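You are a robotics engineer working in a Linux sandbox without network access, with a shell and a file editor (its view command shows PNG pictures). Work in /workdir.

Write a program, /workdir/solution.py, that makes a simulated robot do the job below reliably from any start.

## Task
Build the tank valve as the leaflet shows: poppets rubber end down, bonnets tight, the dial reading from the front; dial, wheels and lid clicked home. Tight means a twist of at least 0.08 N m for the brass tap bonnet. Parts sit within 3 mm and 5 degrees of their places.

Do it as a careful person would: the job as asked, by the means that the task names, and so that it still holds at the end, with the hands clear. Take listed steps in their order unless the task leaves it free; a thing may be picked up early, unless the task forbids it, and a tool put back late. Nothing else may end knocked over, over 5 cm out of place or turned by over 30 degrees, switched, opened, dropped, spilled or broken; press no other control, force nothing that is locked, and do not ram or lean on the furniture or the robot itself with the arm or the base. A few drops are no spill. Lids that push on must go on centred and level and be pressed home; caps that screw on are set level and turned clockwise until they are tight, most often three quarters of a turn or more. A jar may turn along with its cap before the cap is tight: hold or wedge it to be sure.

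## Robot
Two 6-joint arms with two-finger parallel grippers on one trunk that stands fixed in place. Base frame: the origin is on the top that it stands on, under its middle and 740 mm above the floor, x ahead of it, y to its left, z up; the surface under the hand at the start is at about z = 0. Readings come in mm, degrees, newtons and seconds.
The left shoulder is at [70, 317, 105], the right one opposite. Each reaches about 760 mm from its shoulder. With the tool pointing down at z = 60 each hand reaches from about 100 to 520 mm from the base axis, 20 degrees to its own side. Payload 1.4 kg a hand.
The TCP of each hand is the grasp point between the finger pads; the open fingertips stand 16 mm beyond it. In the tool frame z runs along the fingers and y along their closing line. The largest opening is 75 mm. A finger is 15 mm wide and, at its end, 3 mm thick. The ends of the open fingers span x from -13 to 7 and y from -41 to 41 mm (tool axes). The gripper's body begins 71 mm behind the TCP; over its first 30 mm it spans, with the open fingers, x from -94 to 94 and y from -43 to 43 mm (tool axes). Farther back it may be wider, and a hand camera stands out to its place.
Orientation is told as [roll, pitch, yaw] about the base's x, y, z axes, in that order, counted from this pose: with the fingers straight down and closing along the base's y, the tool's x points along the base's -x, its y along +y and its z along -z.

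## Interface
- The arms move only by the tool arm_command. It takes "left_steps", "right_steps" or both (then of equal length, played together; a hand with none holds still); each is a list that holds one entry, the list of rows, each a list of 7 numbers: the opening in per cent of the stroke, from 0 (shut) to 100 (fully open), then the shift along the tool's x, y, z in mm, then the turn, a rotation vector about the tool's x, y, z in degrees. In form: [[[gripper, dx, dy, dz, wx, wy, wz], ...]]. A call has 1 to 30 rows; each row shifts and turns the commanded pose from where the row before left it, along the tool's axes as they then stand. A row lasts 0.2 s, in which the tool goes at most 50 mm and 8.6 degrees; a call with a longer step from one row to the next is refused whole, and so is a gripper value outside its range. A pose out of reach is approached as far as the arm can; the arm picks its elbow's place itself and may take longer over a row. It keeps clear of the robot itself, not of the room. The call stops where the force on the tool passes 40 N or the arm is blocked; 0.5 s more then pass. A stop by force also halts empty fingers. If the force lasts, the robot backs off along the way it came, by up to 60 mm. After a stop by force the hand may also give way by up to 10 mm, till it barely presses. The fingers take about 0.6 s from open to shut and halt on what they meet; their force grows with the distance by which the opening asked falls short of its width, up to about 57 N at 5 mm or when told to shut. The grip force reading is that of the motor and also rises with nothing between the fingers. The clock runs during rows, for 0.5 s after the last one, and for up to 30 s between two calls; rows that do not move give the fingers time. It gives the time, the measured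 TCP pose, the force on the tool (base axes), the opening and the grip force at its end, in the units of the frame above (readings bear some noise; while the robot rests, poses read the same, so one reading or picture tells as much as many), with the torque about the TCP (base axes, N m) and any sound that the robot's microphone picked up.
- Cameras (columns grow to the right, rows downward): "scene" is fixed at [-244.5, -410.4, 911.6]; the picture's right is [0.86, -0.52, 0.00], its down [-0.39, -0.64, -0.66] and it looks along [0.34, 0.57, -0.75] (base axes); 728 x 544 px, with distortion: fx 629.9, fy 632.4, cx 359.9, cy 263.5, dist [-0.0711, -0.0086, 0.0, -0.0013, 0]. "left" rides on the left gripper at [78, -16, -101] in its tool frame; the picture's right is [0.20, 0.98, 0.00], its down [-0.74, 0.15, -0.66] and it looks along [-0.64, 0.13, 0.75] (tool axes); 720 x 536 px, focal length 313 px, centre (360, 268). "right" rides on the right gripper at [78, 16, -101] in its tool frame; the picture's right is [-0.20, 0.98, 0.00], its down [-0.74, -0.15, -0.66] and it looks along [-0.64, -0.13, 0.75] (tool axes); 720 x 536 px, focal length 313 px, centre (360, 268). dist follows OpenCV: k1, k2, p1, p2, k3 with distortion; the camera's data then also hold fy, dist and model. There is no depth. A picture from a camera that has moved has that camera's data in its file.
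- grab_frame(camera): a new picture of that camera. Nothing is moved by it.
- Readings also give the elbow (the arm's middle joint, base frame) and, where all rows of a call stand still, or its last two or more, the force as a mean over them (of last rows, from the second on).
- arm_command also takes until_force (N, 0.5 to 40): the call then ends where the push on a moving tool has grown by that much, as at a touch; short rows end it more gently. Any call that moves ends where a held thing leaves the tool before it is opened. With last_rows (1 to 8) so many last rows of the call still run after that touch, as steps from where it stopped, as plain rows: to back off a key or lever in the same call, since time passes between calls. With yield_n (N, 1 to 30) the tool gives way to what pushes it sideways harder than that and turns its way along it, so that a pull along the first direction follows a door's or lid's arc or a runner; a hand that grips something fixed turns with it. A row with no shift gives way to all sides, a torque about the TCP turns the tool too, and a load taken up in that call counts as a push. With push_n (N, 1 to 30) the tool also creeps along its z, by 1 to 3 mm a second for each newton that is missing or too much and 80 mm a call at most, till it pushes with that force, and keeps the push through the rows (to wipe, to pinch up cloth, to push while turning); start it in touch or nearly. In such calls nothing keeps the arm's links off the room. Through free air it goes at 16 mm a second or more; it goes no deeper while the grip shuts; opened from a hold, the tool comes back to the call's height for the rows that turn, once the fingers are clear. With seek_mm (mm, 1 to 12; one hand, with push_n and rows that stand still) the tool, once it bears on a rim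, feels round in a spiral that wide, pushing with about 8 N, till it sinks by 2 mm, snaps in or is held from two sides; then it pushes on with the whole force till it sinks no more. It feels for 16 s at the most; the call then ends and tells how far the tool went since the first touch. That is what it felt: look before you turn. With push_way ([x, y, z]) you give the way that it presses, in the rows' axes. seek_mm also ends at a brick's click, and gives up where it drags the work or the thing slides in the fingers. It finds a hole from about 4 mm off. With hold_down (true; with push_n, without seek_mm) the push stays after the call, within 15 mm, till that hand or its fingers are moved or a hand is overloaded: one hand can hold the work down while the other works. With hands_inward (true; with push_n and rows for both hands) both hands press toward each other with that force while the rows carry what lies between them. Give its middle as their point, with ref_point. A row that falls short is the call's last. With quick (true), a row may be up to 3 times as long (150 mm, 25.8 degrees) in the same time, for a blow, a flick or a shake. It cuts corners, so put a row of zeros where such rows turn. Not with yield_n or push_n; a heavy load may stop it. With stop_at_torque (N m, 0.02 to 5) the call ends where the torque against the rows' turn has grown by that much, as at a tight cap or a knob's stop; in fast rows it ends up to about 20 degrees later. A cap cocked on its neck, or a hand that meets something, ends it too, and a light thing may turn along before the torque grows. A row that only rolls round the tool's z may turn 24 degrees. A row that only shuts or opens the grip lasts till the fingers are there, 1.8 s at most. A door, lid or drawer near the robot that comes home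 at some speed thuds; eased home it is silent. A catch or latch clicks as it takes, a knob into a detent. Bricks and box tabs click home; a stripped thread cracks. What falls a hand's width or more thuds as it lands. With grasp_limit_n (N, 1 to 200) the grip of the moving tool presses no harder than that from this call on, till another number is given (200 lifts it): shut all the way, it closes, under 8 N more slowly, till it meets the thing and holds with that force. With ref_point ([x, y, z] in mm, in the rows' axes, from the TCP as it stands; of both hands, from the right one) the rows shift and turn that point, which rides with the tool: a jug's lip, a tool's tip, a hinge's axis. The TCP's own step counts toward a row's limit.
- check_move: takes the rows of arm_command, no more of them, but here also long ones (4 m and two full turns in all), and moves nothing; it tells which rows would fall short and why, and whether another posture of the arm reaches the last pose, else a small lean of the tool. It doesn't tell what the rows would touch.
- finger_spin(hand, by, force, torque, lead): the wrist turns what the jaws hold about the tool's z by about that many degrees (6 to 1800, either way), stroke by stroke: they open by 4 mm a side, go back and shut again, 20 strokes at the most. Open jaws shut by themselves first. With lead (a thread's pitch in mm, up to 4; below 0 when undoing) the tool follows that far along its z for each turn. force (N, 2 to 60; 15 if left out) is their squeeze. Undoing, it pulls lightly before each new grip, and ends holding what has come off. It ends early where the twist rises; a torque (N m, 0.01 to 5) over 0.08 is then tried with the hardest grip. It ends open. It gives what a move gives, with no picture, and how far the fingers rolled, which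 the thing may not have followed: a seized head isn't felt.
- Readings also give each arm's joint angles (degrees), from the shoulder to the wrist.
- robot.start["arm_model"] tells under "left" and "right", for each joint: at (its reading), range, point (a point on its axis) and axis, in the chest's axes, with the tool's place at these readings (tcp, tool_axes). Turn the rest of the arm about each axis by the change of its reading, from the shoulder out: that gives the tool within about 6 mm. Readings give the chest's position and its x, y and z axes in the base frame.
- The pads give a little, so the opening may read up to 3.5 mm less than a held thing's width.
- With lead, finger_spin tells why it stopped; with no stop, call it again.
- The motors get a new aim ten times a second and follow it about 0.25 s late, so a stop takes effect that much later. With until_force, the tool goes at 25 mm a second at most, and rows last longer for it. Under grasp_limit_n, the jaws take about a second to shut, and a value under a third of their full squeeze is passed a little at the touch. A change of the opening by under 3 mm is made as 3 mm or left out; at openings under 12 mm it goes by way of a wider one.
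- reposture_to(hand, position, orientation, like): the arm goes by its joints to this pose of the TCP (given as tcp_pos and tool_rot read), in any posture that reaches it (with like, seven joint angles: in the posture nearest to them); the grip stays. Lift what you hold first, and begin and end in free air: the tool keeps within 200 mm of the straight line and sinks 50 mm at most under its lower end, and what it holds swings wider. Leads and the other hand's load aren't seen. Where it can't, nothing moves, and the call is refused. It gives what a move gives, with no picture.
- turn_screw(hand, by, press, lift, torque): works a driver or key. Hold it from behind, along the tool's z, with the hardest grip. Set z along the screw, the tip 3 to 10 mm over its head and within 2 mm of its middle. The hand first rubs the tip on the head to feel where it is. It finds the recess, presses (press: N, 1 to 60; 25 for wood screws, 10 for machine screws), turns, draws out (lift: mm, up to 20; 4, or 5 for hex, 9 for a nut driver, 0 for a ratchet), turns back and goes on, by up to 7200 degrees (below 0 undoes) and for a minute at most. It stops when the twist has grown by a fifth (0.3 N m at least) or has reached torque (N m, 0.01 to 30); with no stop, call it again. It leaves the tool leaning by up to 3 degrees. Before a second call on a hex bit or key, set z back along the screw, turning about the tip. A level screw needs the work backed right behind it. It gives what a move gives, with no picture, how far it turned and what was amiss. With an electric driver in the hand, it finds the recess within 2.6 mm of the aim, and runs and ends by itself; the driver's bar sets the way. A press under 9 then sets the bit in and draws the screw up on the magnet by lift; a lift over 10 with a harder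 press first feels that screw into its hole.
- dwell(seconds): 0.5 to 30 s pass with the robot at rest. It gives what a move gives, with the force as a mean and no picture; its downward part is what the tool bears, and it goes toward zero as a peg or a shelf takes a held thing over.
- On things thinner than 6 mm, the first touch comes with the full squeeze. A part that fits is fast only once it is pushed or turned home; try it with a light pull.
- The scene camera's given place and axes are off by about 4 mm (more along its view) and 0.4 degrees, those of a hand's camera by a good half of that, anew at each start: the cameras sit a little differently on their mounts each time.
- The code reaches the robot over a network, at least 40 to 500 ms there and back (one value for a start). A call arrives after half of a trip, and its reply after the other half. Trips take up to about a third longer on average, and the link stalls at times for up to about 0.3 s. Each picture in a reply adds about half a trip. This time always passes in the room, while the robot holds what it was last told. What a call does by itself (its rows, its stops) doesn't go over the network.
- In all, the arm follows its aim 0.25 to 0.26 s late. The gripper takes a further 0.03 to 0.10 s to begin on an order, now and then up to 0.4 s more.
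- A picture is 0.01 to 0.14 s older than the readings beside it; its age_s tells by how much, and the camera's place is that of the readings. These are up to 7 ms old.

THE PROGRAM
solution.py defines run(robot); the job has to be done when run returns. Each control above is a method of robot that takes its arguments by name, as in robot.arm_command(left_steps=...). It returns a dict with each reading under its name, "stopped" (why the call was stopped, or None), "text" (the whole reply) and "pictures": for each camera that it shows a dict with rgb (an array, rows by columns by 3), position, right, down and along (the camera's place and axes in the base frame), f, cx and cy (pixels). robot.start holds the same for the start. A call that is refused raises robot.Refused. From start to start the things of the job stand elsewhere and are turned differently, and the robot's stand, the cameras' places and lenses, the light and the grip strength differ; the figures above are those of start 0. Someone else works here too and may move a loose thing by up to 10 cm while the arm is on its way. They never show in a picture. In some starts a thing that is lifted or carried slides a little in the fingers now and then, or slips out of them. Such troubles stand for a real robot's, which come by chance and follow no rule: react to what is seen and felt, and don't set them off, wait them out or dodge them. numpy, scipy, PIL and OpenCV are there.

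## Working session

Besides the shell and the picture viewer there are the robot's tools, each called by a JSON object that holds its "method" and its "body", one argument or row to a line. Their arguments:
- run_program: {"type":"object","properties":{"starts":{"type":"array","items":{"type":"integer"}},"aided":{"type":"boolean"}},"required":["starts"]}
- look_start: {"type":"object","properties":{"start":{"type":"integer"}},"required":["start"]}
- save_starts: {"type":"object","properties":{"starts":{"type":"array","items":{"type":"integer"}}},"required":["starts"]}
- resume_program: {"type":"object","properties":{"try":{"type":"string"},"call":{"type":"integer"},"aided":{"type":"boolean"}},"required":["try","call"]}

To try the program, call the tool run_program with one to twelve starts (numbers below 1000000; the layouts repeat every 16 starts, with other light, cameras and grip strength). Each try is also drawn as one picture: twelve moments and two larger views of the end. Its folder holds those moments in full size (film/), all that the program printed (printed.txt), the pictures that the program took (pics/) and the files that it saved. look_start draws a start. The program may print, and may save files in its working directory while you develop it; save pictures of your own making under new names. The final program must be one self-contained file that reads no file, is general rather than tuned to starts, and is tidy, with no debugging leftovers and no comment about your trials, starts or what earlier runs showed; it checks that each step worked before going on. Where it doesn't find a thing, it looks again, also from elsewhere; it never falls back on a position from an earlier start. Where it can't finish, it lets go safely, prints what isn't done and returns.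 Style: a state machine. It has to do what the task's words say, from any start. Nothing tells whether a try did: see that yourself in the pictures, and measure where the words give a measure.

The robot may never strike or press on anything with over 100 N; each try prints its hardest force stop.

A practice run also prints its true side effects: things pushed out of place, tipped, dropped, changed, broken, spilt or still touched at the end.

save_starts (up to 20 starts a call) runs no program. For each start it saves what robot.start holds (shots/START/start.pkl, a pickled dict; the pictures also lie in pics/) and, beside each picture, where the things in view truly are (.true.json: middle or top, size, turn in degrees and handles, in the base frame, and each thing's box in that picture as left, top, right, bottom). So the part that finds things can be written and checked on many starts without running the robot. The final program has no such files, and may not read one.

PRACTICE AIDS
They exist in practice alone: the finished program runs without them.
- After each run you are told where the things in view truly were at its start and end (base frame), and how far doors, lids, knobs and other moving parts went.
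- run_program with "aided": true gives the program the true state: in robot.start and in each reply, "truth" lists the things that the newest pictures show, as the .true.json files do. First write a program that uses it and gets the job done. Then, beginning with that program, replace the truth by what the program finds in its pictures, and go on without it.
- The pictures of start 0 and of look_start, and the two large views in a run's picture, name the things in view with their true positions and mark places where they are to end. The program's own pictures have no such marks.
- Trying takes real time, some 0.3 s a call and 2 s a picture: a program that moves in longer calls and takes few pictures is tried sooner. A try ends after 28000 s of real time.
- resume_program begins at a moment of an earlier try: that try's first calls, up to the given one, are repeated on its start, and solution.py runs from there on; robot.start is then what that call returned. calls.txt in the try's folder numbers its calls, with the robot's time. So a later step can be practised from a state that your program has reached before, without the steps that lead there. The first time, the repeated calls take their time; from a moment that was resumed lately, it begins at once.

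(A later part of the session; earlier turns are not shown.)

```bash
cd /workdir && cat src/c_parts.py src/d_vision.py
```

```text
# --------------------------------------------------------------------------------------
# The valve and its parts. A part's frame has its origin under its middle as it stands.
# The valve's x points from its front to its back, its y to the left.
# --------------------------------------------------------------------------------------

TANK_TOP, WELL_TOP, TAP_TOP, HOUSING_HEIGHT = 40.0, 73.0, 77.0, 76.0
WELL = (-22.0, 0.0)
LEFT_TAP, RIGHT_TAP = (14.0, 27.0), (14.0, -27.0)
WALL_MIDDLE = 66.7      # of the housing, from its centre
POPPET_HOLES, POPPET_HOLE_FLOOR = (-20.0, 20.0), 10.0


@dataclass(eq=False)
class Grip:
    spot: np.ndarray    # the tool's axes at the middle of the pinch, in the part's frame
    bite: float         # how far the fingertips reach beyond the spot
    width: float
    cost: float

    @property
    def tool(self):
        return self.spot @ pose((0, 0, self.bite - FINGERTIP))


def pinches(spot, width, yaws, bites=(4.0,), lean=60, cost=0.0):
    """Grips with a level closing line, turned about the part's z and tilted about that line."""
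    return [Grip(pose(spot, rot_z(yaw) @ rot_y(tilt) @ DOWNWARD), bite, width,
                 cost + 3 * rank + min(abs(tilt), 60) ** 2 / 400)
            for yaw in yaws for tilt in np.arange(-lean, lean + 1, 7.5) for rank, bite in enumerate(bites)]


def on_side(radius, length):
    return pose((0, 0, radius), rot_y(90)) @ pose((0, 0, -length / 2))


def upside_down(height):
    return pose((0, 0, height), rot_y(180))


@dataclass(eq=False)
class Kind:
    name: str
    shape: Shape
    period: float = 360.0       # its outline repeats after this turn about its z; 0 if it is round
    grips: list = field(default_factory=list)
    tumbles: tuple = ()         # how else than upright it can lie on the bench
    squeeze: float = 30.0


@dataclass(eq=False)
class Thing:
    kind: Kind
    pose: np.ndarray
    seated: bool = False

    @property
    def middle(self):
        return carry(self.pose, self.kind.shape.middle)


VALVE = Kind("valve", Shape(
    [bar(100.6, 1.7, 19.6, drawn="low high"), bar(100.5, 19.6, 36.75, top=95.9, drawn="high"),
     box(-50, 50, -50, 50, TANK_TOP, 44.8, drawn="low high"),
     Solid(square(50, 44.8), square(47.5, 48), drawn="high"),
     bar(44, 48, 61), bar(16.9, 61, WELL_TOP, *WELL)]
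    + [bar(12.4, 61, TAP_TOP, *tap) for tap in (LEFT_TAP, RIGHT_TAP)]
    + [box(25, 42, y - 6, y + 6, 63, 75, drawn="") for _, y in (LEFT_TAP, RIGHT_TAP)]
    + [bar(4.1, 48, 51.2, x, y, drawn="high") for x in (-39, 39) for y in (-39, 39)],
    [closed(circle(10.1, WELL_TOP, *WELL))]
    + [closed(circle(8.1, TAP_TOP, *tap)) for tap in (LEFT_TAP, RIGHT_TAP)]))

LEAFLET = Kind("leaflet", Shape(
    [Solid(rectangle(-96, 96, -210, 210, 0), rectangle(38, 40, -210, 210, 265), drawn="")],
    [closed(np.array([(-96, -210, 0), (-96, 210, 0), (38, 210, 265), (38, -210, 265)], float))]
    + [np.array([(-96, y, 0), (96, y, 0)], float) for y in (-210, 210)]))

BLOCK = Kind("drilled block", Shape(
    [box(-39.8, 39.8, -25.85, 25.85, 0.2, 21.85)], [closed(circle(7, 21.85, x)) for x in POPPET_HOLES]), 180)

POPPET = Kind("poppet", Shape(
    [bar(5.85, 0.5, 2, drawn="low"), bar(5.9, 2, 26.75), bar(5.9, 26.75, 27.65, top=5, drawn="high")]),
    0, pinches((0, 0, 22), 12, range(0, 360, 15), (4, 0), 120), (on_side(6, 28),), 20)

BONNET = Kind("bonnet", Shape(
    [bar(7.8, 0.7, 6.65, drawn="low sides"),
     Solid(ring(12.6, 6.65, corners=6, phase=30), ring(12.6, 18.2, corners=6, phase=30)),
     bar(10.1, 18.2, 21, drawn="high"), bar(4.6, 21, 30.6, drawn="low sides"), bar(4.6, 30.6, 31.7, top=3.8, drawn="high")]),
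    60, pinches((0, 0, 13.5), 22, range(30, 360, 60)) + pinches((0, 0, 13), 25, (0, 180), (4, 1), 120, 10),
    (on_side(11, 32),))

ROTOR = Kind("rotor", Shape([bar(9.95, 1.3, 19.7)], [closed(circle(2.85, 19.7))]),
             0, pinches((0, 0, 15), 20, range(0, 360, 15), (4, 1), 150), (on_side(10, 20), upside_down(20)), 20)

DIAL = Kind("dial", Shape(
    [bar(17.7, 0, 13.4, drawn="low sides"), bar(17.7, 13.4, 14.9, top=16.2, drawn="high")]),
    0, pinches((0, 0, 9), 36, range(0, 360, 15), (4, 1), 150), (on_side(18, 15), upside_down(15)))

WHEEL_SHAPE = Shape([bar(15.7, 6, 15.9, drawn=""), bar(8, 0, 6, drawn="")],
                    [closed(fluted(17, z, 1.2)) for z in (6, 14.5)])
RED_WHEEL, GREEN_WHEEL = (
    Kind(colour + " wheel", WHEEL_SHAPE, 30, pinches((0, 0, 11), 33, range(0, 360, 15), (4, 1), 150),
         (on_side(16.5, 22), upside_down(16))) for colour in ("red", "green"))


def housing_shape(outer=68.3, inner=65.3, top=75.3, floor=2.7, hole=50.6, slot=15.65, sill=37.3):
    solids = []
    for frame in (flat(0, 0), flat(0, 0, 0, 180)):
        solids += [solid.moved(frame) for solid in (
            box(inner, outer, -outer, outer, 0, top, ""), box(-slot, slot, inner, outer, 0, sill, ""),
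            box(-outer, -slot, inner, outer, 0, top, ""), box(slot, outer, inner, outer, 0, top, ""),
            box(hole, inner, -inner, inner, 0, floor, ""), box(-inner, inner, hole, inner, 0, floor, ""))]
    lines = [closed(square(*loop)) for loop in ((outer, 0), (inner, floor), (hole, floor), (hole, 0))]
    for half, bottom in ((outer, 0), (inner, floor)):
        rim = [(-half, top), (-slot, top), (-slot, sill), (slot, sill), (slot, top), (half, top)]
        for side in (-half, half):
            lines += [np.array([(x, side, z) for x, z in leg]) for leg in zip(rim, rim[1:])]
            lines += [np.array([(side, -half, top), (side, half, top)])]
            lines += [np.array([(x, side, bottom), (x, side, top)]) for x in (-half, half)]
    return Shape(solids, lines)


HOUSING = Kind("housing", housing_shape(), 180, [
    grip for side in (-WALL_MIDDLE, WALL_MIDDLE) for grip in
    pinches((side, 0, 60), 3, (90, 270), (8,))
    + pinches((-38, side, 60), 3, (0, 180), (8,), cost=4) + pinches((38, side, 60), 3, (0, 180), (8,), cost=4)],
    squeeze=57)


def stub_shape(faces=(-16.25, -13, -9.5, -6.2), half=19.9, web=15, top=37.7, end=15.25):
    """A plate with a groove round it, and a tube that points along x."""
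    axis = pose((0, 0, 20), rot_y(90))
    solids = [box(*faces[:2], -half, half, 0, top, ""), box(*faces[1:3], -web, web, 4, top, ""),
              box(*faces[2:], -half, half, 0, top, ""), bar(12.8, faces[3], end, drawn="high sides").moved(axis)]
    side = [(faces[0], half), (faces[1], half), (faces[1], web), (faces[2], web), (faces[2], half), (faces[3], half)]
    rim = closed(np.array([(x, y, top) for x, y in side] + [(x, -y, top) for x, y in side[::-1]]))
    lines = [rim[i:i + 2] for i in range(len(rim) - 1)]
    lines += [np.array([(x, y, 0), (x, y, top)]) for x in faces for y in (-half, half)]
    lines += [np.array([(x, -half, 0), (x, half, 0)]) for x in faces[::3]]
    return Shape(solids, lines + [carry(axis, closed(circle(9.7, x))) for x in (faces[0], end)])


STUB = Kind("hose stub", stub_shape(), 360,
            pinches((-11.2, 0, 31.5), 40, (0, 180), lean=120) + pinches((-0.5, 0, 30), 31.5, (90, 270), (5,), cost=3)
            + pinches((4, 0, 20), 26, (0, 180), (5,), 120, 5),
            (pose((0, 0, 16.25), rot_y(-90)) @ pose((0, 0, -19)),))

LID = Kind("lid", Shape(
    [box(-68.2, 68.2, -68.2, 68.2, 6, 10.4, "high transparent"), box(-64, 64, -64, 64, 0, 6, "transparent"),
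     bar(18.1, 9, 26.9, drawn="")]
    + [box(63.3, 68, -68, 68, 9, 10.3, "").moved(flat(0, 0, 0, yaw)) for yaw in range(0, 360, 90)],
    [closed(line) for line in (square(63.05, 10.4), fluted(19, 9.3, 0.75, 15), fluted(19, 24.85, 0.75, 15),
                               fluted(17, 27, 0.75, 15))]),
    90, pinches((0, 0, 20), 37, range(0, 360, 30), (5, 2)), squeeze=57)


@dataclass(eq=False)
class Step:
    """One part's way into its place. Heights are those of the part's origin over the bench."""
    title: str
    kind: Kind
    place: tuple        # in the valve's frame
    clear: float        # from this height it goes straight down
    mouth: float        # here it meets what it goes into
    release: float      # down to here the fingers lead it
    home: float
    yaws: tuple = tuple(range(0, 360, 15))
    base: Kind = VALVE  # what it is lined up with
    press: float = 0.0  # the force that clicks it home

    def seat(self, base, height, yaw=0.0):
        """A pose straight over the place, given the pose of the base."""
        return base @ flat(*self.place, height - TANK_TOP * (self.base is HOUSING), yaw)


HOUSING_TOP = TANK_TOP + HOUSING_HEIGHT
SIDES = (("left", LEFT_TAP, 1), ("right", RIGHT_TAP, -1))
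LEAFLET_STEPS = (
    [Step(name + " poppet", POPPET, tap, 100, TAP_TOP, 62, 62) for name, tap, _ in SIDES]
    + [Step(name + " bonnet", BONNET, tap, 110, 90, TAP_TOP, 72) for name, tap, _ in SIDES]
    + [Step("rotor", ROTOR, WELL, 103, WELL_TOP, 65, 61),
       Step("dial", DIAL, WELL, 108, 82, 75.5, 74.3, (0,), press=30),
       Step("red wheel", RED_WHEEL, LEFT_TAP, 122, 104, 95, 94, press=30),
       Step("green wheel", GREEN_WHEEL, RIGHT_TAP, 122, 104, 95, 94, press=30),
       Step("housing", HOUSING, (0, 0), 122, 48, TANK_TOP, TANK_TOP, (0, 180))]
    + [Step(name + " hose stub", STUB, (0, sign * (WALL_MIDDLE + 11.25)), 132, HOUSING_TOP, 82, 78,
            (90 * sign,), HOUSING) for name, _, sign in SIDES]
    + [Step("lid", LID, (0, 0), 134, HOUSING_TOP, 111, 110, (0, 90, 180, 270), HOUSING, 30)])

# --------------------------------------------------------------------------------------
# Pictures, and fitting a shape's edges to them.
# --------------------------------------------------------------------------------------

class View:
    """A picture with its lens, the camera's pose, and the things that block the sight."""

    def __init__(self, picture):
        self.rgb = np.asarray(picture["rgb"])
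        self.image = cv2.GaussianBlur(self.rgb.astype(np.float32), (0, 0), 0.6)
        self.focal = np.array([picture["f"], picture.get("fy", picture["f"])], float)
        self.centre = np.array([picture["cx"], picture["cy"]], float)
        self.bend = np.asarray(picture.get("dist", np.zeros(5)), float)
        left, _, right = np.linalg.svd(np.c_[picture["right"], picture["down"], picture["along"]])
        self.camera = pose(picture["position"], left @ right)
        self.joints = None      # of the arm that took it
        self.hand = []          # what blocks the sight: (shape, pose in the camera's frame, margin)
        self.screens = []       # the same for things on the bench
        self.maps = {}

    def pixels(self, points):
        """Where points given in the camera's frame fall."""
        plane = points[..., :2] / np.maximum(points[..., 2:], 1.0)
        if self.bend.any():
            k1, k2, p1, p2, k3 = self.bend
            x, y = plane[..., 0], plane[..., 1]
            r2 = np.minimum(x * x + y * y, 1.5)
            gain = 1 + r2 * (k1 + r2 * (k2 + r2 * k3))
            plane = np.stack([x * gain + 2 * p1 * x * y + p2 * (r2 + 2 * x * x),
                              y * gain + p1 * (r2 + 2 * y * y) + 2 * p2 * x * y], axis=-1)
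        return plane * self.focal + self.centre

    def project(self, points):
        return self.pixels(carry(inverse(self.camera), points))

    def rays(self, pixels):
        matrix = np.array([[self.focal[0], 0, self.centre[0]],
                           [0, self.focal[1], self.centre[1]], [0, 0, 1]])
        plane = cv2.undistortPoints(np.reshape(pixels, (-1, 1, 2)).astype(float), matrix, self.bend)
        return np.c_[plane[:, 0], np.ones(len(plane))] @ self.camera[:3, :3].T

    def on_level(self, pixels, height):
        """Where the pixels' rays meet the level plane at a height."""
        rays, eye = self.rays(pixels), self.camera[:3, 3]
        return eye + rays * (height - eye[2]) / np.minimum(rays[:, 2:], -1e-3)

    def inside(self, pixels, border=3):
        size = np.array(self.rgb.shape[1::-1])
        return ((pixels >= border) & (pixels <= size - 1 - border)).all(axis=-1)

    def shows(self, points):
        """Which points, given in the camera's frame, are in the picture and not blocked."""
        clear = self.inside(self.pixels(points)) & (points[:, 2] > 20)
        for shape, frame, margin in self.hand + self.screens:
            local = inverse(frame)
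            clear[clear] = ~shape.hides(carry(local, points[clear]), local[:3, 3], margin)
        return clear

    def sample(self, pixels, image=None):
        image = self.image if image is None else image
        grid = pixels.reshape(len(pixels), -1, 2).astype(np.float32)
        values = cv2.remap(image, grid, None, cv2.INTER_LINEAR, borderMode=cv2.BORDER_REPLICATE)
        return values.reshape(pixels.shape[:-1] + image.shape[2:])

    def outline(self, shape, placed, gap=3.0):
        """The edge points of a shape (placed in the camera's frame), their pixels and normals."""
        eye = inverse(placed)[:3, 3]
        scale = norm(eye - shape.middle) / self.focal[0]
        points, directions = shape.edges(eye, gap * scale)
        seen = self.shows(carry(placed, points))
        points, directions = points[seen], directions[seen]
        pixels = self.pixels(carry(placed, points))
        along = self.pixels(carry(placed, points + 0.1 * scale * directions)) - pixels
        keep = np.linalg.norm(along, axis=1) > 0.03
        return points[keep], pixels[keep], unit(along[keep]) @ np.array([[0, 1], [-1, 0]])

    def nearest_edges(self, pixels, normals, reach):
        """How far along each normal the likeliest edge lies, and its contrast."""
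        offsets = np.arange(-reach - 1.5, reach + 1.6, 0.5)
        sideways = normals @ np.array([[0, 1], [-1, 0]])
        grid = (pixels[:, None, None] + offsets[:, None, None] * normals[:, None, None]
                + np.array([-1.4, 0, 1.4])[:, None] * sideways[:, None, None])
        profile = self.sample(grid).mean(axis=2)
        slope = np.linalg.norm(profile[:, 2:] - profile[:, :-2], axis=2)
        contrast = slope / np.sqrt(profile[:, 1:-1].mean(axis=2) + 15)
        before, here, after = slope[:, :-2], slope[:, 1:-1], slope[:, 2:]
        offsets, contrast = offsets[2:-2], contrast[:, 1:-1]
        merit = np.where((here >= before) & (here > after), contrast, 0)
        merit = np.minimum(merit, 3.0) * np.exp(-0.5 * (offsets / (0.7 * reach)) ** 2)
        best = (np.arange(len(pixels)), merit.argmax(axis=1))
        bend = np.minimum(before[best] - 2 * here[best] + after[best], -1e-6)
        fine = np.clip(0.25 * (before[best] - after[best]) / bend, -0.25, 0.25)
        return offsets[best[1]] + fine, np.where(merit[best] > 0, contrast[best], 0)


@dataclass
class Fit:
    pose: np.ndarray
    quality: float              # share of the outline that has an edge on it
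    points: int
    information: np.ndarray     # about a step in the shape's own frame, from the edges alone


def fit_shape(shape, start, sights, slack, reaches=(8, 5, 3, 2, 1.5), gap=3.0):
    """Move a shape from a first pose until its edges lie on those in the pictures.

    sights: pairs of a view and its camera's pose. slack: how far the pose may be expected
    to be from the first one, as six numbers in the shape's frame or as their covariance.
    """
    slack = np.asarray(slack, float)
    prior = np.diag(slack ** -2.0) if slack.ndim == 1 else np.linalg.inv(slack)
    current = start
    for reach in reaches:
        slopes, misses, contrasts = [], [], []
        for view, camera in sights:
            placed = inverse(camera) @ current
            points, pixels, normals = view.outline(shape, placed, gap)
            if len(points) < 4:
                continue
            miss, contrast = view.nearest_edges(pixels, normals, reach)
            slopes.append(np.stack([
                np.sum((view.pixels(carry(placed @ from_step(step), points)) - pixels) * normals, 1)
                for step in 0.01 * np.eye(6)], axis=1) / 0.01)
            misses.append(miss)
            contrasts.append(contrast)
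        if sum(map(len, misses)) < 12:
            return Fit(start, 0.0, 0, np.zeros((6, 6)))
        slope, miss, contrast = np.vstack(slopes), np.concatenate(misses), np.concatenate(contrasts)
        trust = np.clip((contrast - 0.2) / 0.8, 0, 1) / 0.9 ** 2
        step, away = np.zeros(6), to_step(inverse(start) @ current)
        for width in np.linspace(1.0, 0.3, 6) * reach:
            weight = trust / (1 + ((miss - slope @ step) / width) ** 2) ** 2
            information = slope.T @ (slope * weight[:, None])
            step = np.linalg.solve(information + prior, slope.T @ (weight * miss) - prior @ away)
        current = current @ from_step(step)
    on_edge = np.clip((contrast - 0.2) / 0.4, 0, 1) * np.exp(-0.5 * ((miss - slope @ step) / 0.8) ** 2)
    return Fit(current, float(on_edge.mean()), len(miss), information)


def edge_maps(view, spread):
    """For eight directions of the normal: how clear an edge lies near each pixel."""
    if spread not in view.maps:
        image = cv2.GaussianBlur(view.image, (0, 0), 0.7)
        scale = 1 / np.sqrt(image.mean(axis=2) + 15)
        dx, dy = (cv2.Sobel(image, cv2.CV_32F, *order, scale=0.125) for order in ((1, 0), (0, 1)))
        xx, xy, yy = (np.sum(a * b, axis=2) * scale ** 2 for a, b in ((dx, dx), (dx, dy), (dy, dy)))
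        strength = np.clip((np.sqrt(xx + yy) - 0.12) / 0.6, 0, 1)
        kernel = cv2.getStructuringElement(cv2.MORPH_ELLIPSE, (2 * spread + 1,) * 2)
        maps = []
        for angle in np.arange(8) * np.pi / 8:
            c, s = math.cos(angle), math.sin(angle)
            share = (c * c * xx + 2 * c * s * xy + s * s * yy) / (xx + yy + 1e-9)
            plain = cv2.dilate((strength * share ** 3).astype(np.float32), kernel)
            maps.append(cv2.GaussianBlur(plain, (0, 0), 0.5 * spread + 0.3))
        view.maps[spread] = np.array(maps)
    return view.maps[spread]


def search_shape(view, shape, poses, shifts, keep=3, spread=2):
    """Try a shape at the poses, each with every shift, and return the best few as (score, pose)."""
    maps, to_camera, found = edge_maps(view, spread), inverse(view.camera), []
    height, width = maps.shape[1:]
    moves = shifts @ to_camera[:3, :3].T
    for start in poses:
        points, _, normals = view.outline(shape, to_camera @ start, gap=5.0)
        if len(points) < 10:
            continue
        thin = slice(None, None, 1 + len(points) // 200)
        points, normals = points[thin], normals[thin]
        bins = np.round(np.arctan2(normals[:, 1], normals[:, 0]) * 8 / np.pi).astype(int) % 8
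        pixels = np.round(view.pixels(carry(to_camera @ start, points) + moves[:, None])).astype(int)
        scores = maps[bins, np.clip(pixels[..., 1], 0, height - 1),
                      np.clip(pixels[..., 0], 0, width - 1)].mean(axis=1)
        found.append((float(scores.max()), shifted(start, shifts[scores.argmax()])))
    return sorted(found, key=lambda item: -item[0])[:keep]


def level_shifts(reach, step, heights=(0.0,)):
    span = np.arange(-(reach // step), reach // step + 1) * step
    return np.array([(x, y, z) for x in span for y in span for z in heights
                     if math.hypot(x, y) <= reach + 1e-6], float)
```

```bash
cd /workdir && cat src/e_robot.py src/f_arm.py
```

```text
# --------------------------------------------------------------------------------------
# The robot's build. side is +1 for the right arm and -1 for the left one. Joint angles are
# rows of six; most functions take many rows at once.
# --------------------------------------------------------------------------------------

JOINT_LOW = np.array([-148.0, -88, 2, -88, 2, -118])
JOINT_HIGH = np.array([173.0, 118, 175, 88, 178, 118])
HOME = np.array([0.0, 25, 73, 82, 90, 0])
UPPER_ARM, FOREARM, FOREARM_RISE, WRIST_LINK = 264.0, 245.0, 60.0, 74.0
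SHOULDER = np.array([20.0, 0.0, 105.0])
WRIST_TO_TOOL = pose(rotation=rot_y(90)) @ pose((44.0, 0.0, 166.3))
STROKE = 75.0

# Sections of a finger: z in the tool's frame, x of its back edge, and its thickness.
FINGER = np.array([(16, -7, 3), (-12, -28, 8), (-35, -52, 17), (-55, -75, 25.5), (-71, -92, 26)])
FINGER_FRONT = 6.5
# The edges of the right hand's shut fingers that its camera sees: outer outline, inner back edge.
FINGER_EDGES = {
    -1: ([(6.28, -2.64, 13.12), (6.31, -6.54, -11.27), (6.37, -22.6, -50.12), (5.44, -23.43, -68.53)],
         [(-6.78, 0.66, 14.82), (-50.16, -2.11, -33.59)]),
    1: ([(5.59, 3.99, 12.46), (6.43, 8.01, -13.4), (6.26, 25.44, -54.92), (6.3, 25.35, -62.9)],
        [(1.79, -0.97, 11.15), (-65.59, 3.54, -44.4)])}


def hinges(axis, angles):
    """Poses that turn about one of the axes."""
    angles = np.radians(angles)
    frames = np.tile(np.eye(4), (len(angles), 1, 1))
    i, j = (axis + 1) % 3, (axis + 2) % 3
    frames[:, i, i] = frames[:, j, j] = np.cos(angles)
    frames[:, j, i] = np.sin(angles)
    frames[:, i, j] = -frames[:, j, i]
    return frames


def foot(side):
    return pose((60.0, -300.0 * side, 0.0))


def links(side, joints):
    """The poses of upper arm, forearm, wrist link, roll motor and tool."""
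    q = np.atleast_2d(joints).T
    upper = foot(side) @ hinges(2, side * q[0]) @ pose(SHOULDER) @ hinges(1, q[1])
    fore = upper @ pose((0, 0, UPPER_ARM)) @ hinges(1, q[2] - 90)
    wrist = fore @ pose((FOREARM, 0, FOREARM_RISE)) @ hinges(1, q[3])
    motor = wrist @ pose((WRIST_LINK, 0, 0)) @ hinges(2, side * (90 - q[4]))
    return upper, fore, wrist, motor, motor @ hinges(0, side * q[5]) @ WRIST_TO_TOOL


def solve_joints(side, tools):
    """The joint angles that give the tool's poses; NaN where the arm is too short."""
    wrist = inverse(foot(side)) @ np.reshape(tools, (-1, 4, 4)) @ inverse(WRIST_TO_TOOL)
    swing = np.degrees(np.arctan2(wrist[:, 1, 3], wrist[:, 0, 3]))
    m = pose(-SHOULDER) @ hinges(2, -swing) @ wrist
    pitch = np.arctan2(-m[:, 2, 0], m[:, 0, 0])
    out, up = m[:, 0, 3] - WRIST_LINK * np.cos(pitch), m[:, 2, 3] + WRIST_LINK * np.sin(pitch)
    span, lower = np.hypot(out, up), math.hypot(FOREARM, FOREARM_RISE)
    with np.errstate(invalid="ignore"):
        lean = np.arctan2(out, up) - np.arccos((UPPER_ARM ** 2 + span ** 2 - lower ** 2)
                                               / (2 * UPPER_ARM * span))
        bend = math.atan2(FOREARM_RISE, FOREARM) + np.arccos(
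            (span ** 2 - UPPER_ARM ** 2 - lower ** 2) / (2 * UPPER_ARM * lower))
    sway, roll = np.arcsin(np.clip(m[:, 1, 0], -1, 1)), np.arctan2(-m[:, 1, 2], m[:, 1, 1])
    return np.c_[side * swing, np.degrees(np.c_[lean, bend, pitch + np.pi / 2 - lean - bend,
                                                np.pi / 2 - side * sway, side * roll])]


def sag(joints):
    """By how much the joints give under the arm's weight, beyond what their motors tell."""
    q = np.radians(np.atleast_2d(joints).T)
    pitch, none = q[1] + q[2] + q[3] - np.pi / 2, np.zeros_like(q[0])
    return np.c_[none, 0.3 * np.sin(q[1]), none, 0.56 * np.cos(pitch),
                 0.53 * np.sin(pitch) * np.cos(q[4]), none]


def joint_room(joints):
    """How far the joints are from their nearest limit."""
    return np.nan_to_num(np.minimum(joints - JOINT_LOW, JOINT_HIGH - joints).min(axis=-1), nan=-90)


def camera_mount(side):
    along, right = unit([-0.6435, -0.1325 * side, 0.754]), np.array([-0.2035 * side, 0.979, 0])
    right = unit(right - along * (along @ right))
    return pose((78, 16 * side, -101), np.c_[right, np.cross(along, right), along])


def finger_edges(side, width):
    lines = [(np.array(line) + (0, sign * width / 2, 0)) * (1, side, 1)
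             for sign, pair in FINGER_EDGES.items() for line in pair]
    legs = [line[i:i + 2] for line in lines for i in range(len(line) - 1)]
    return Shape([box(-1, 1, -1, 1, -21, -20, drawn="")], legs)


@functools.lru_cache(maxsize=None)
def gripper_shape(width):
    """What the gripper hides from its camera."""
    solids = [box(-92, 12, -66, 66, -101, -71)]
    for sign in (-1, 1):
        cuts = [rectangle(back, FINGER_FRONT, sign * width / 2, sign * (width / 2 + thickness), z)
                for z, back, thickness in FINGER]
        solids += [Solid(*pair) for pair in zip(cuts, cuts[1:])]
    return Shape(solids)


@functools.lru_cache(maxsize=None)
def gripper_balls(side, width):
    """Balls (x, y, z, radius) that fill the gripper, in the tool's frame."""
    balls = []
    for z in (14.5, 8, 1, -7, -15, -25, -37, -52, -66):
        back, thickness = (np.interp(-z, -FINGER[:, 0], FINGER[:, k]) for k in (1, 2))
        radius = thickness / 2
        count = math.ceil((FINGER_FRONT - back - thickness) / max(5, 1.3 * radius)) + 1
        balls += [(x, sign * (width / 2 + radius), z, radius) for sign in (-1, 1)
                  for x in np.linspace(back + radius, FINGER_FRONT - radius, count)]
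    balls += [(-87, y, -60, 7) for y in np.linspace(-43, 43, 7)]
    balls += [(x, y, -86, 16) for x in (-78, -55, -30, -6) for y in (-30, 0, 30)]
    balls += [(-44, 0, z, 33) for z in (-115, -145, -170)]
    balls += [(x, 0.2 * x * side, -109, 6) for x in (0, 15, 30, 45, 60)]
    cube = [(x, y, z) for x in (-6, 6) for y in (-6, 6) for z in (-18, -6)]
    balls += [(*point, 8) for point in carry(camera_mount(side), cube)]
    return np.array(balls, float)


LINK_BALLS = [np.array(balls, float) for balls in (
    [(0, 0, z, 45) for z in range(0, 265, 53)],
    [(x, 0, FOREARM_RISE, 38) for x in range(20, 246, 45)],
    [(35, 0, 0, 36), (WRIST_LINK, 0, 68, 42)],
    [(0, 0, 0, 36)])]
FOOT_BALLS = np.array([(0, 0, 15, 55), (10, 0, 75, 55)], float)


def carry_balls(frame, balls):
    return np.c_[carry(frame, balls[:, :3]), balls[:, 3]]


def place_balls(frames, balls):
    """The balls carried by each of the frames: an array of frames by balls by four."""
    centres = balls[:, :3] @ frames[:, :3, :3].transpose(0, 2, 1) + frames[:, None, :3, 3]
    return np.concatenate([centres, np.broadcast_to(balls[:, 3:], centres.shape[:2] + (1,))], axis=2)


# --------------------------------------------------------------------------------------
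# One arm: its calls to the robot, and the errors of its readings.
# --------------------------------------------------------------------------------------

class Setback(Exception):
    """A step did not go as planned."""


@dataclass
class Load:
    thing: Thing
    grip: Grip
    pose: np.ndarray    # in the tool's frame
    width: float        # what the opening read when it was taken


class Arm:
    """Poses are true ones unless they are called readings. joints are what the motors tell."""

    def __init__(self, robot, name):
        self.robot, self.name = robot, name
        self.side = 1 if name == "right" else -1
        self.note(robot.start)
        self.opening = STROKE
        self.offsets, self.mount, self.stand = np.zeros(6), camera_mount(self.side), np.eye(4)
        self.sightings = []     # of the valve: joints, the camera in the valve's frame, weights
        self.tcp_seen = None    # in the camera's frame
        self.load = None

    def note(self, reply):
        rotation = Rotation.from_euler("xyz", reply[self.name + "_tool_rot"], degrees=True)
        self.reading = pose(reply[self.name + "_tcp_pos"], rotation.as_matrix() @ DOWNWARD)
        self.joints = np.delete(np.array(reply[self.name + "_joint angles"], float), 2)
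        finer = solve_joints(self.side, self.reading)[0]
        if np.abs(finer - self.joints).max() < 1:
            self.joints = finer
        self.width = float(reply[self.name + "_grip_width"])
        self.force = np.array(reply[self.name + "_contact_force"], float)
        self.told = reply.get("text", "")

    def frames(self, joints):
        joints = joints + self.offsets
        return [self.stand @ frame for frame in links(self.side, joints + sag(joints))]

    def joints_for(self, tools):
        joints = solve_joints(self.side, inverse(self.stand) @ np.asarray(tools))
        return joints - sag(joints) - self.offsets

    @property
    def tool(self):
        return self.frames(self.joints)[-1][0]

    @property
    def camera(self):
        return self.tool @ self.mount

    def look(self):
        view = View(self.robot.grab_frame(camera=self.name)["pictures"][self.name])
        view.camera, view.joints = self.camera, self.joints
        if self.load:
            self.load.thing.pose = self.tool @ self.load.pose
        view.hand = [(gripper_shape(round(self.width)), inverse(self.mount), 1.5)]
        return view

    # Calibration ----------------------------------------------------------------------

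    def find_fingers(self):
        """See where the camera sits on the hand, from the outline of the open fingers."""
        view, nominal = self.look(), camera_mount(self.side)
        view.camera, view.hand = nominal, []
        shape = finger_edges(self.side, self.width)
        depths = [pose(nominal[:3, 2] * depth) for depth in range(-9, 10, 2)]
        (_, start), = search_shape(view, shape, depths, level_shifts(6, 0.6) @ nominal[:3, :3].T, 1)
        fit = fit_shape(shape, start, [(view, nominal)], [5, 5, 5, .1, .1, .1], (4, 3, 2, 1.5))
        if fit.quality > 0.55:
            self.tcp_seen = carry(inverse(nominal), fit.pose[:3, 3])
        return self.tcp_seen is not None

    def assume(self, errors, tilt):
        """Take on errors of the joints' zeros, the camera's mount and the foot. The foot's shift
        is told by the error that it leaves at the home pose, where the readings are about true."""
        self.offsets, self.mount = errors[:6], camera_mount(self.side) @ from_step(errors[6:12])
        self.stand = pose(rotation=turn(np.r_[tilt + errors[15:17], 0]))
        home = links(self.side, HOME)[-1][0, :3, 3] + errors[12:15]
        self.stand = shifted(self.stand, home - self.frames(HOME)[-1][0, :3, 3])

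    def misses(self, valve):
        """What the arm's errors leave unexplained of all that its camera saw, in spreads."""
        found = [] if self.tcp_seen is None else (inverse(self.mount)[:3, 3] - self.tcp_seen) / 0.25
        if not self.sightings:
            return found
        joints, seen, weights = map(np.array, zip(*self.sightings))
        off = seen @ np.linalg.inv(self.frames(joints)[-1] @ self.mount) @ valve
        steps = np.c_[off[:, :3, 3], Rotation.from_matrix(off[:, :3, :3]).as_rotvec(degrees=True)]
        return np.r_[found, np.einsum("nij,nj->ni", weights, steps).ravel()]

    # Moves ----------------------------------------------------------------------------

    def send(self, readings, **options):
        """Command the poses, one a row. Returns why the robot stopped early, if it did."""
        rows = [[100 * self.opening / STROKE] + to_step(inverse(before) @ after).round(3).tolist()
                for before, after in zip([self.reading] + readings, readings)]
        for part in np.array_split(rows, math.ceil(len(rows) / 30)):
            reply = self.robot.arm_command(**{self.name + "_steps": [part.tolist()]}, **options)
            self.note(reply)
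            if reply["stopped"]:
                break
        if self.load and self.width < self.load.width - max(2.0, 0.2 * self.load.width):
            raise Setback(f"the {self.load.thing.kind.name} has slipped out of the fingers")
        return reply["stopped"]

    def follow(self, waypoints):
        """Go through rows of joint angles, evenly in between, and ease in and out."""
        path = joint_path([self.joints, *waypoints], 1.0)
        tools = links(self.side, path)[-1]
        turns = np.einsum("nij,nij->n", tools[1:, :3, :3], tools[:-1, :3, :3])
        effort = np.maximum(np.linalg.norm(np.diff(tools[:, :3, 3], axis=0), axis=1) / 40,
                            np.degrees(np.arccos(np.clip((turns - 1) / 2, -1, 1))) / 7.5)
        effort = np.r_[0, np.cumsum(effort + 1e-6)]
        paces = np.r_[0.4, 0.7, np.ones(max(0, math.ceil(effort[-1] - 1.9))), 0.55, 0.25]
        marks = np.cumsum(paces) / paces.sum() * effort[-1]
        rows = np.stack([np.interp(marks, effort, column) for column in path.T], axis=1)
        return self.send(list(links(self.side, rows)[-1]))

    def reaches(self, tool):
        return joint_room(self.joints_for(tool))[0] > 0

    def glide(self, tool, pace=15.0, **options):
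        """Go straight to a pose, by so many mm a row."""
        if not self.reaches(tool):
            raise Setback(f"the {self.name} arm cannot reach that pose")
        step = to_step(inverse(self.reading) @ links(self.side, self.joints_for(tool))[-1][0])
        count = max(1, math.ceil(max(norm(step[:3]) / pace, norm(step[3:]) / 5)))
        return self.send([self.reading @ from_step(step * k / count) for k in range(1, count + 1)],
                         **options)

    def settle(self, tool, point, within, tries=5):
        """Correct the hand's pose until a point of it is where it would be with the tool at that pose."""
        for _ in range(tries):
            if norm((carry(tool, point) - carry(self.tool, point)) * (1, 1, 0.3)) < within:
                break
            self.glide(tool)

    def rise(self, height, pace=8.0):
        """Go straight up, as far as the arm reaches."""
        while height > 3 and not self.reaches(raised(self.tool, height)):
            height -= 3
        if height > 3:
            self.glide(raised(self.tool, height), pace)

    def set_fingers(self, opening, **options):
        self.opening = float(np.clip(opening, 0, STROKE))
        return self.send([self.reading] * 3, **options)

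    def relax(self):
        """Give way to the force on the hand, so that it does not spring when it lets go."""
        for _ in range(3):
            if norm(self.force) > 4.5:
                self.glide(shifted(self.tool, self.force / 2.5), 3)

    def press(self, force):
        """Press straight down with a force and ease off again. Returns whether something clicked."""
        self.glide(raised(self.tool, -10 - force * 0.7), 2.5, until_force=force)
        clicked = "snap" in self.told or "click" in self.told
        self.relax()
        return clicked

    def feel_in(self, force, reach):
        """Feel round for the hole under a held part and push it in, then ease off."""
        self.send([self.reading] * 3, push_n=force, seek_mm=reach, push_way=(-self.tool[2, :3]).tolist())
        self.relax()

    def spin(self, angle, torque, lead):
        """Screw down what is between the fingers. Returns whether the torque was reached."""
        self.note(self.robot.finger_spin(hand=self.name, by=angle, force=20, torque=torque, lead=lead))
        self.opening = self.width
        return "rose to the torque" in self.told


class Calibration:
    """The errors of both arms and the valve's place, as all sights of the valve show them."""

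    ARM_SPREAD = [1.5, 1.5, 1.5, 4, 3, 4, 2, 2, 4, .3, .3, .3, 1.5, 1.5, 1.5, .25, .25]
    SPREAD = np.array([12, 12, 1.5, 1, 1.2] + 2 * ARM_SPREAD)      # valve, tilt, arms

    def __init__(self, arms, valve):
        self.arms, self.valve, self.first_pose = arms, valve, valve.pose
        self.errors = np.zeros(len(self.SPREAD))

    def misses(self, errors):
        self.valve.pose = self.first_pose @ flat(errors[0], errors[1], 0, errors[2])
        for arm, own in zip(self.arms, errors[5:].reshape(2, -1)):
            arm.assume(own, errors[3:5])
        return np.concatenate([errors / self.SPREAD] + [arm.misses(self.valve.pose) for arm in self.arms])

    def add(self, arm, view, fit):
        spread = np.linalg.inv(fit.information + 1e-4 * np.eye(6)) + np.diag([.2] * 3 + [.01] * 3)
        arm.sightings.append((view.joints, inverse(fit.pose) @ view.camera,
                              np.linalg.cholesky(np.linalg.inv(spread)).T))
        self.errors = least_squares(self.misses, self.errors, loss="soft_l1", f_scale=2.0,
                                    x_scale=self.SPREAD, ftol=1e-3).x
        self.misses(self.errors)


def joint_path(waypoints, spacing):
    """Rows of joint angles along straight legs, at most a spacing apart."""
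    legs = [np.linspace(a, b, math.ceil(np.abs(b - a).max() / spacing) + 1)[1:]
            for a, b in zip(waypoints, waypoints[1:])]
    return np.vstack([waypoints[0], *legs, waypoints[-1]])
```

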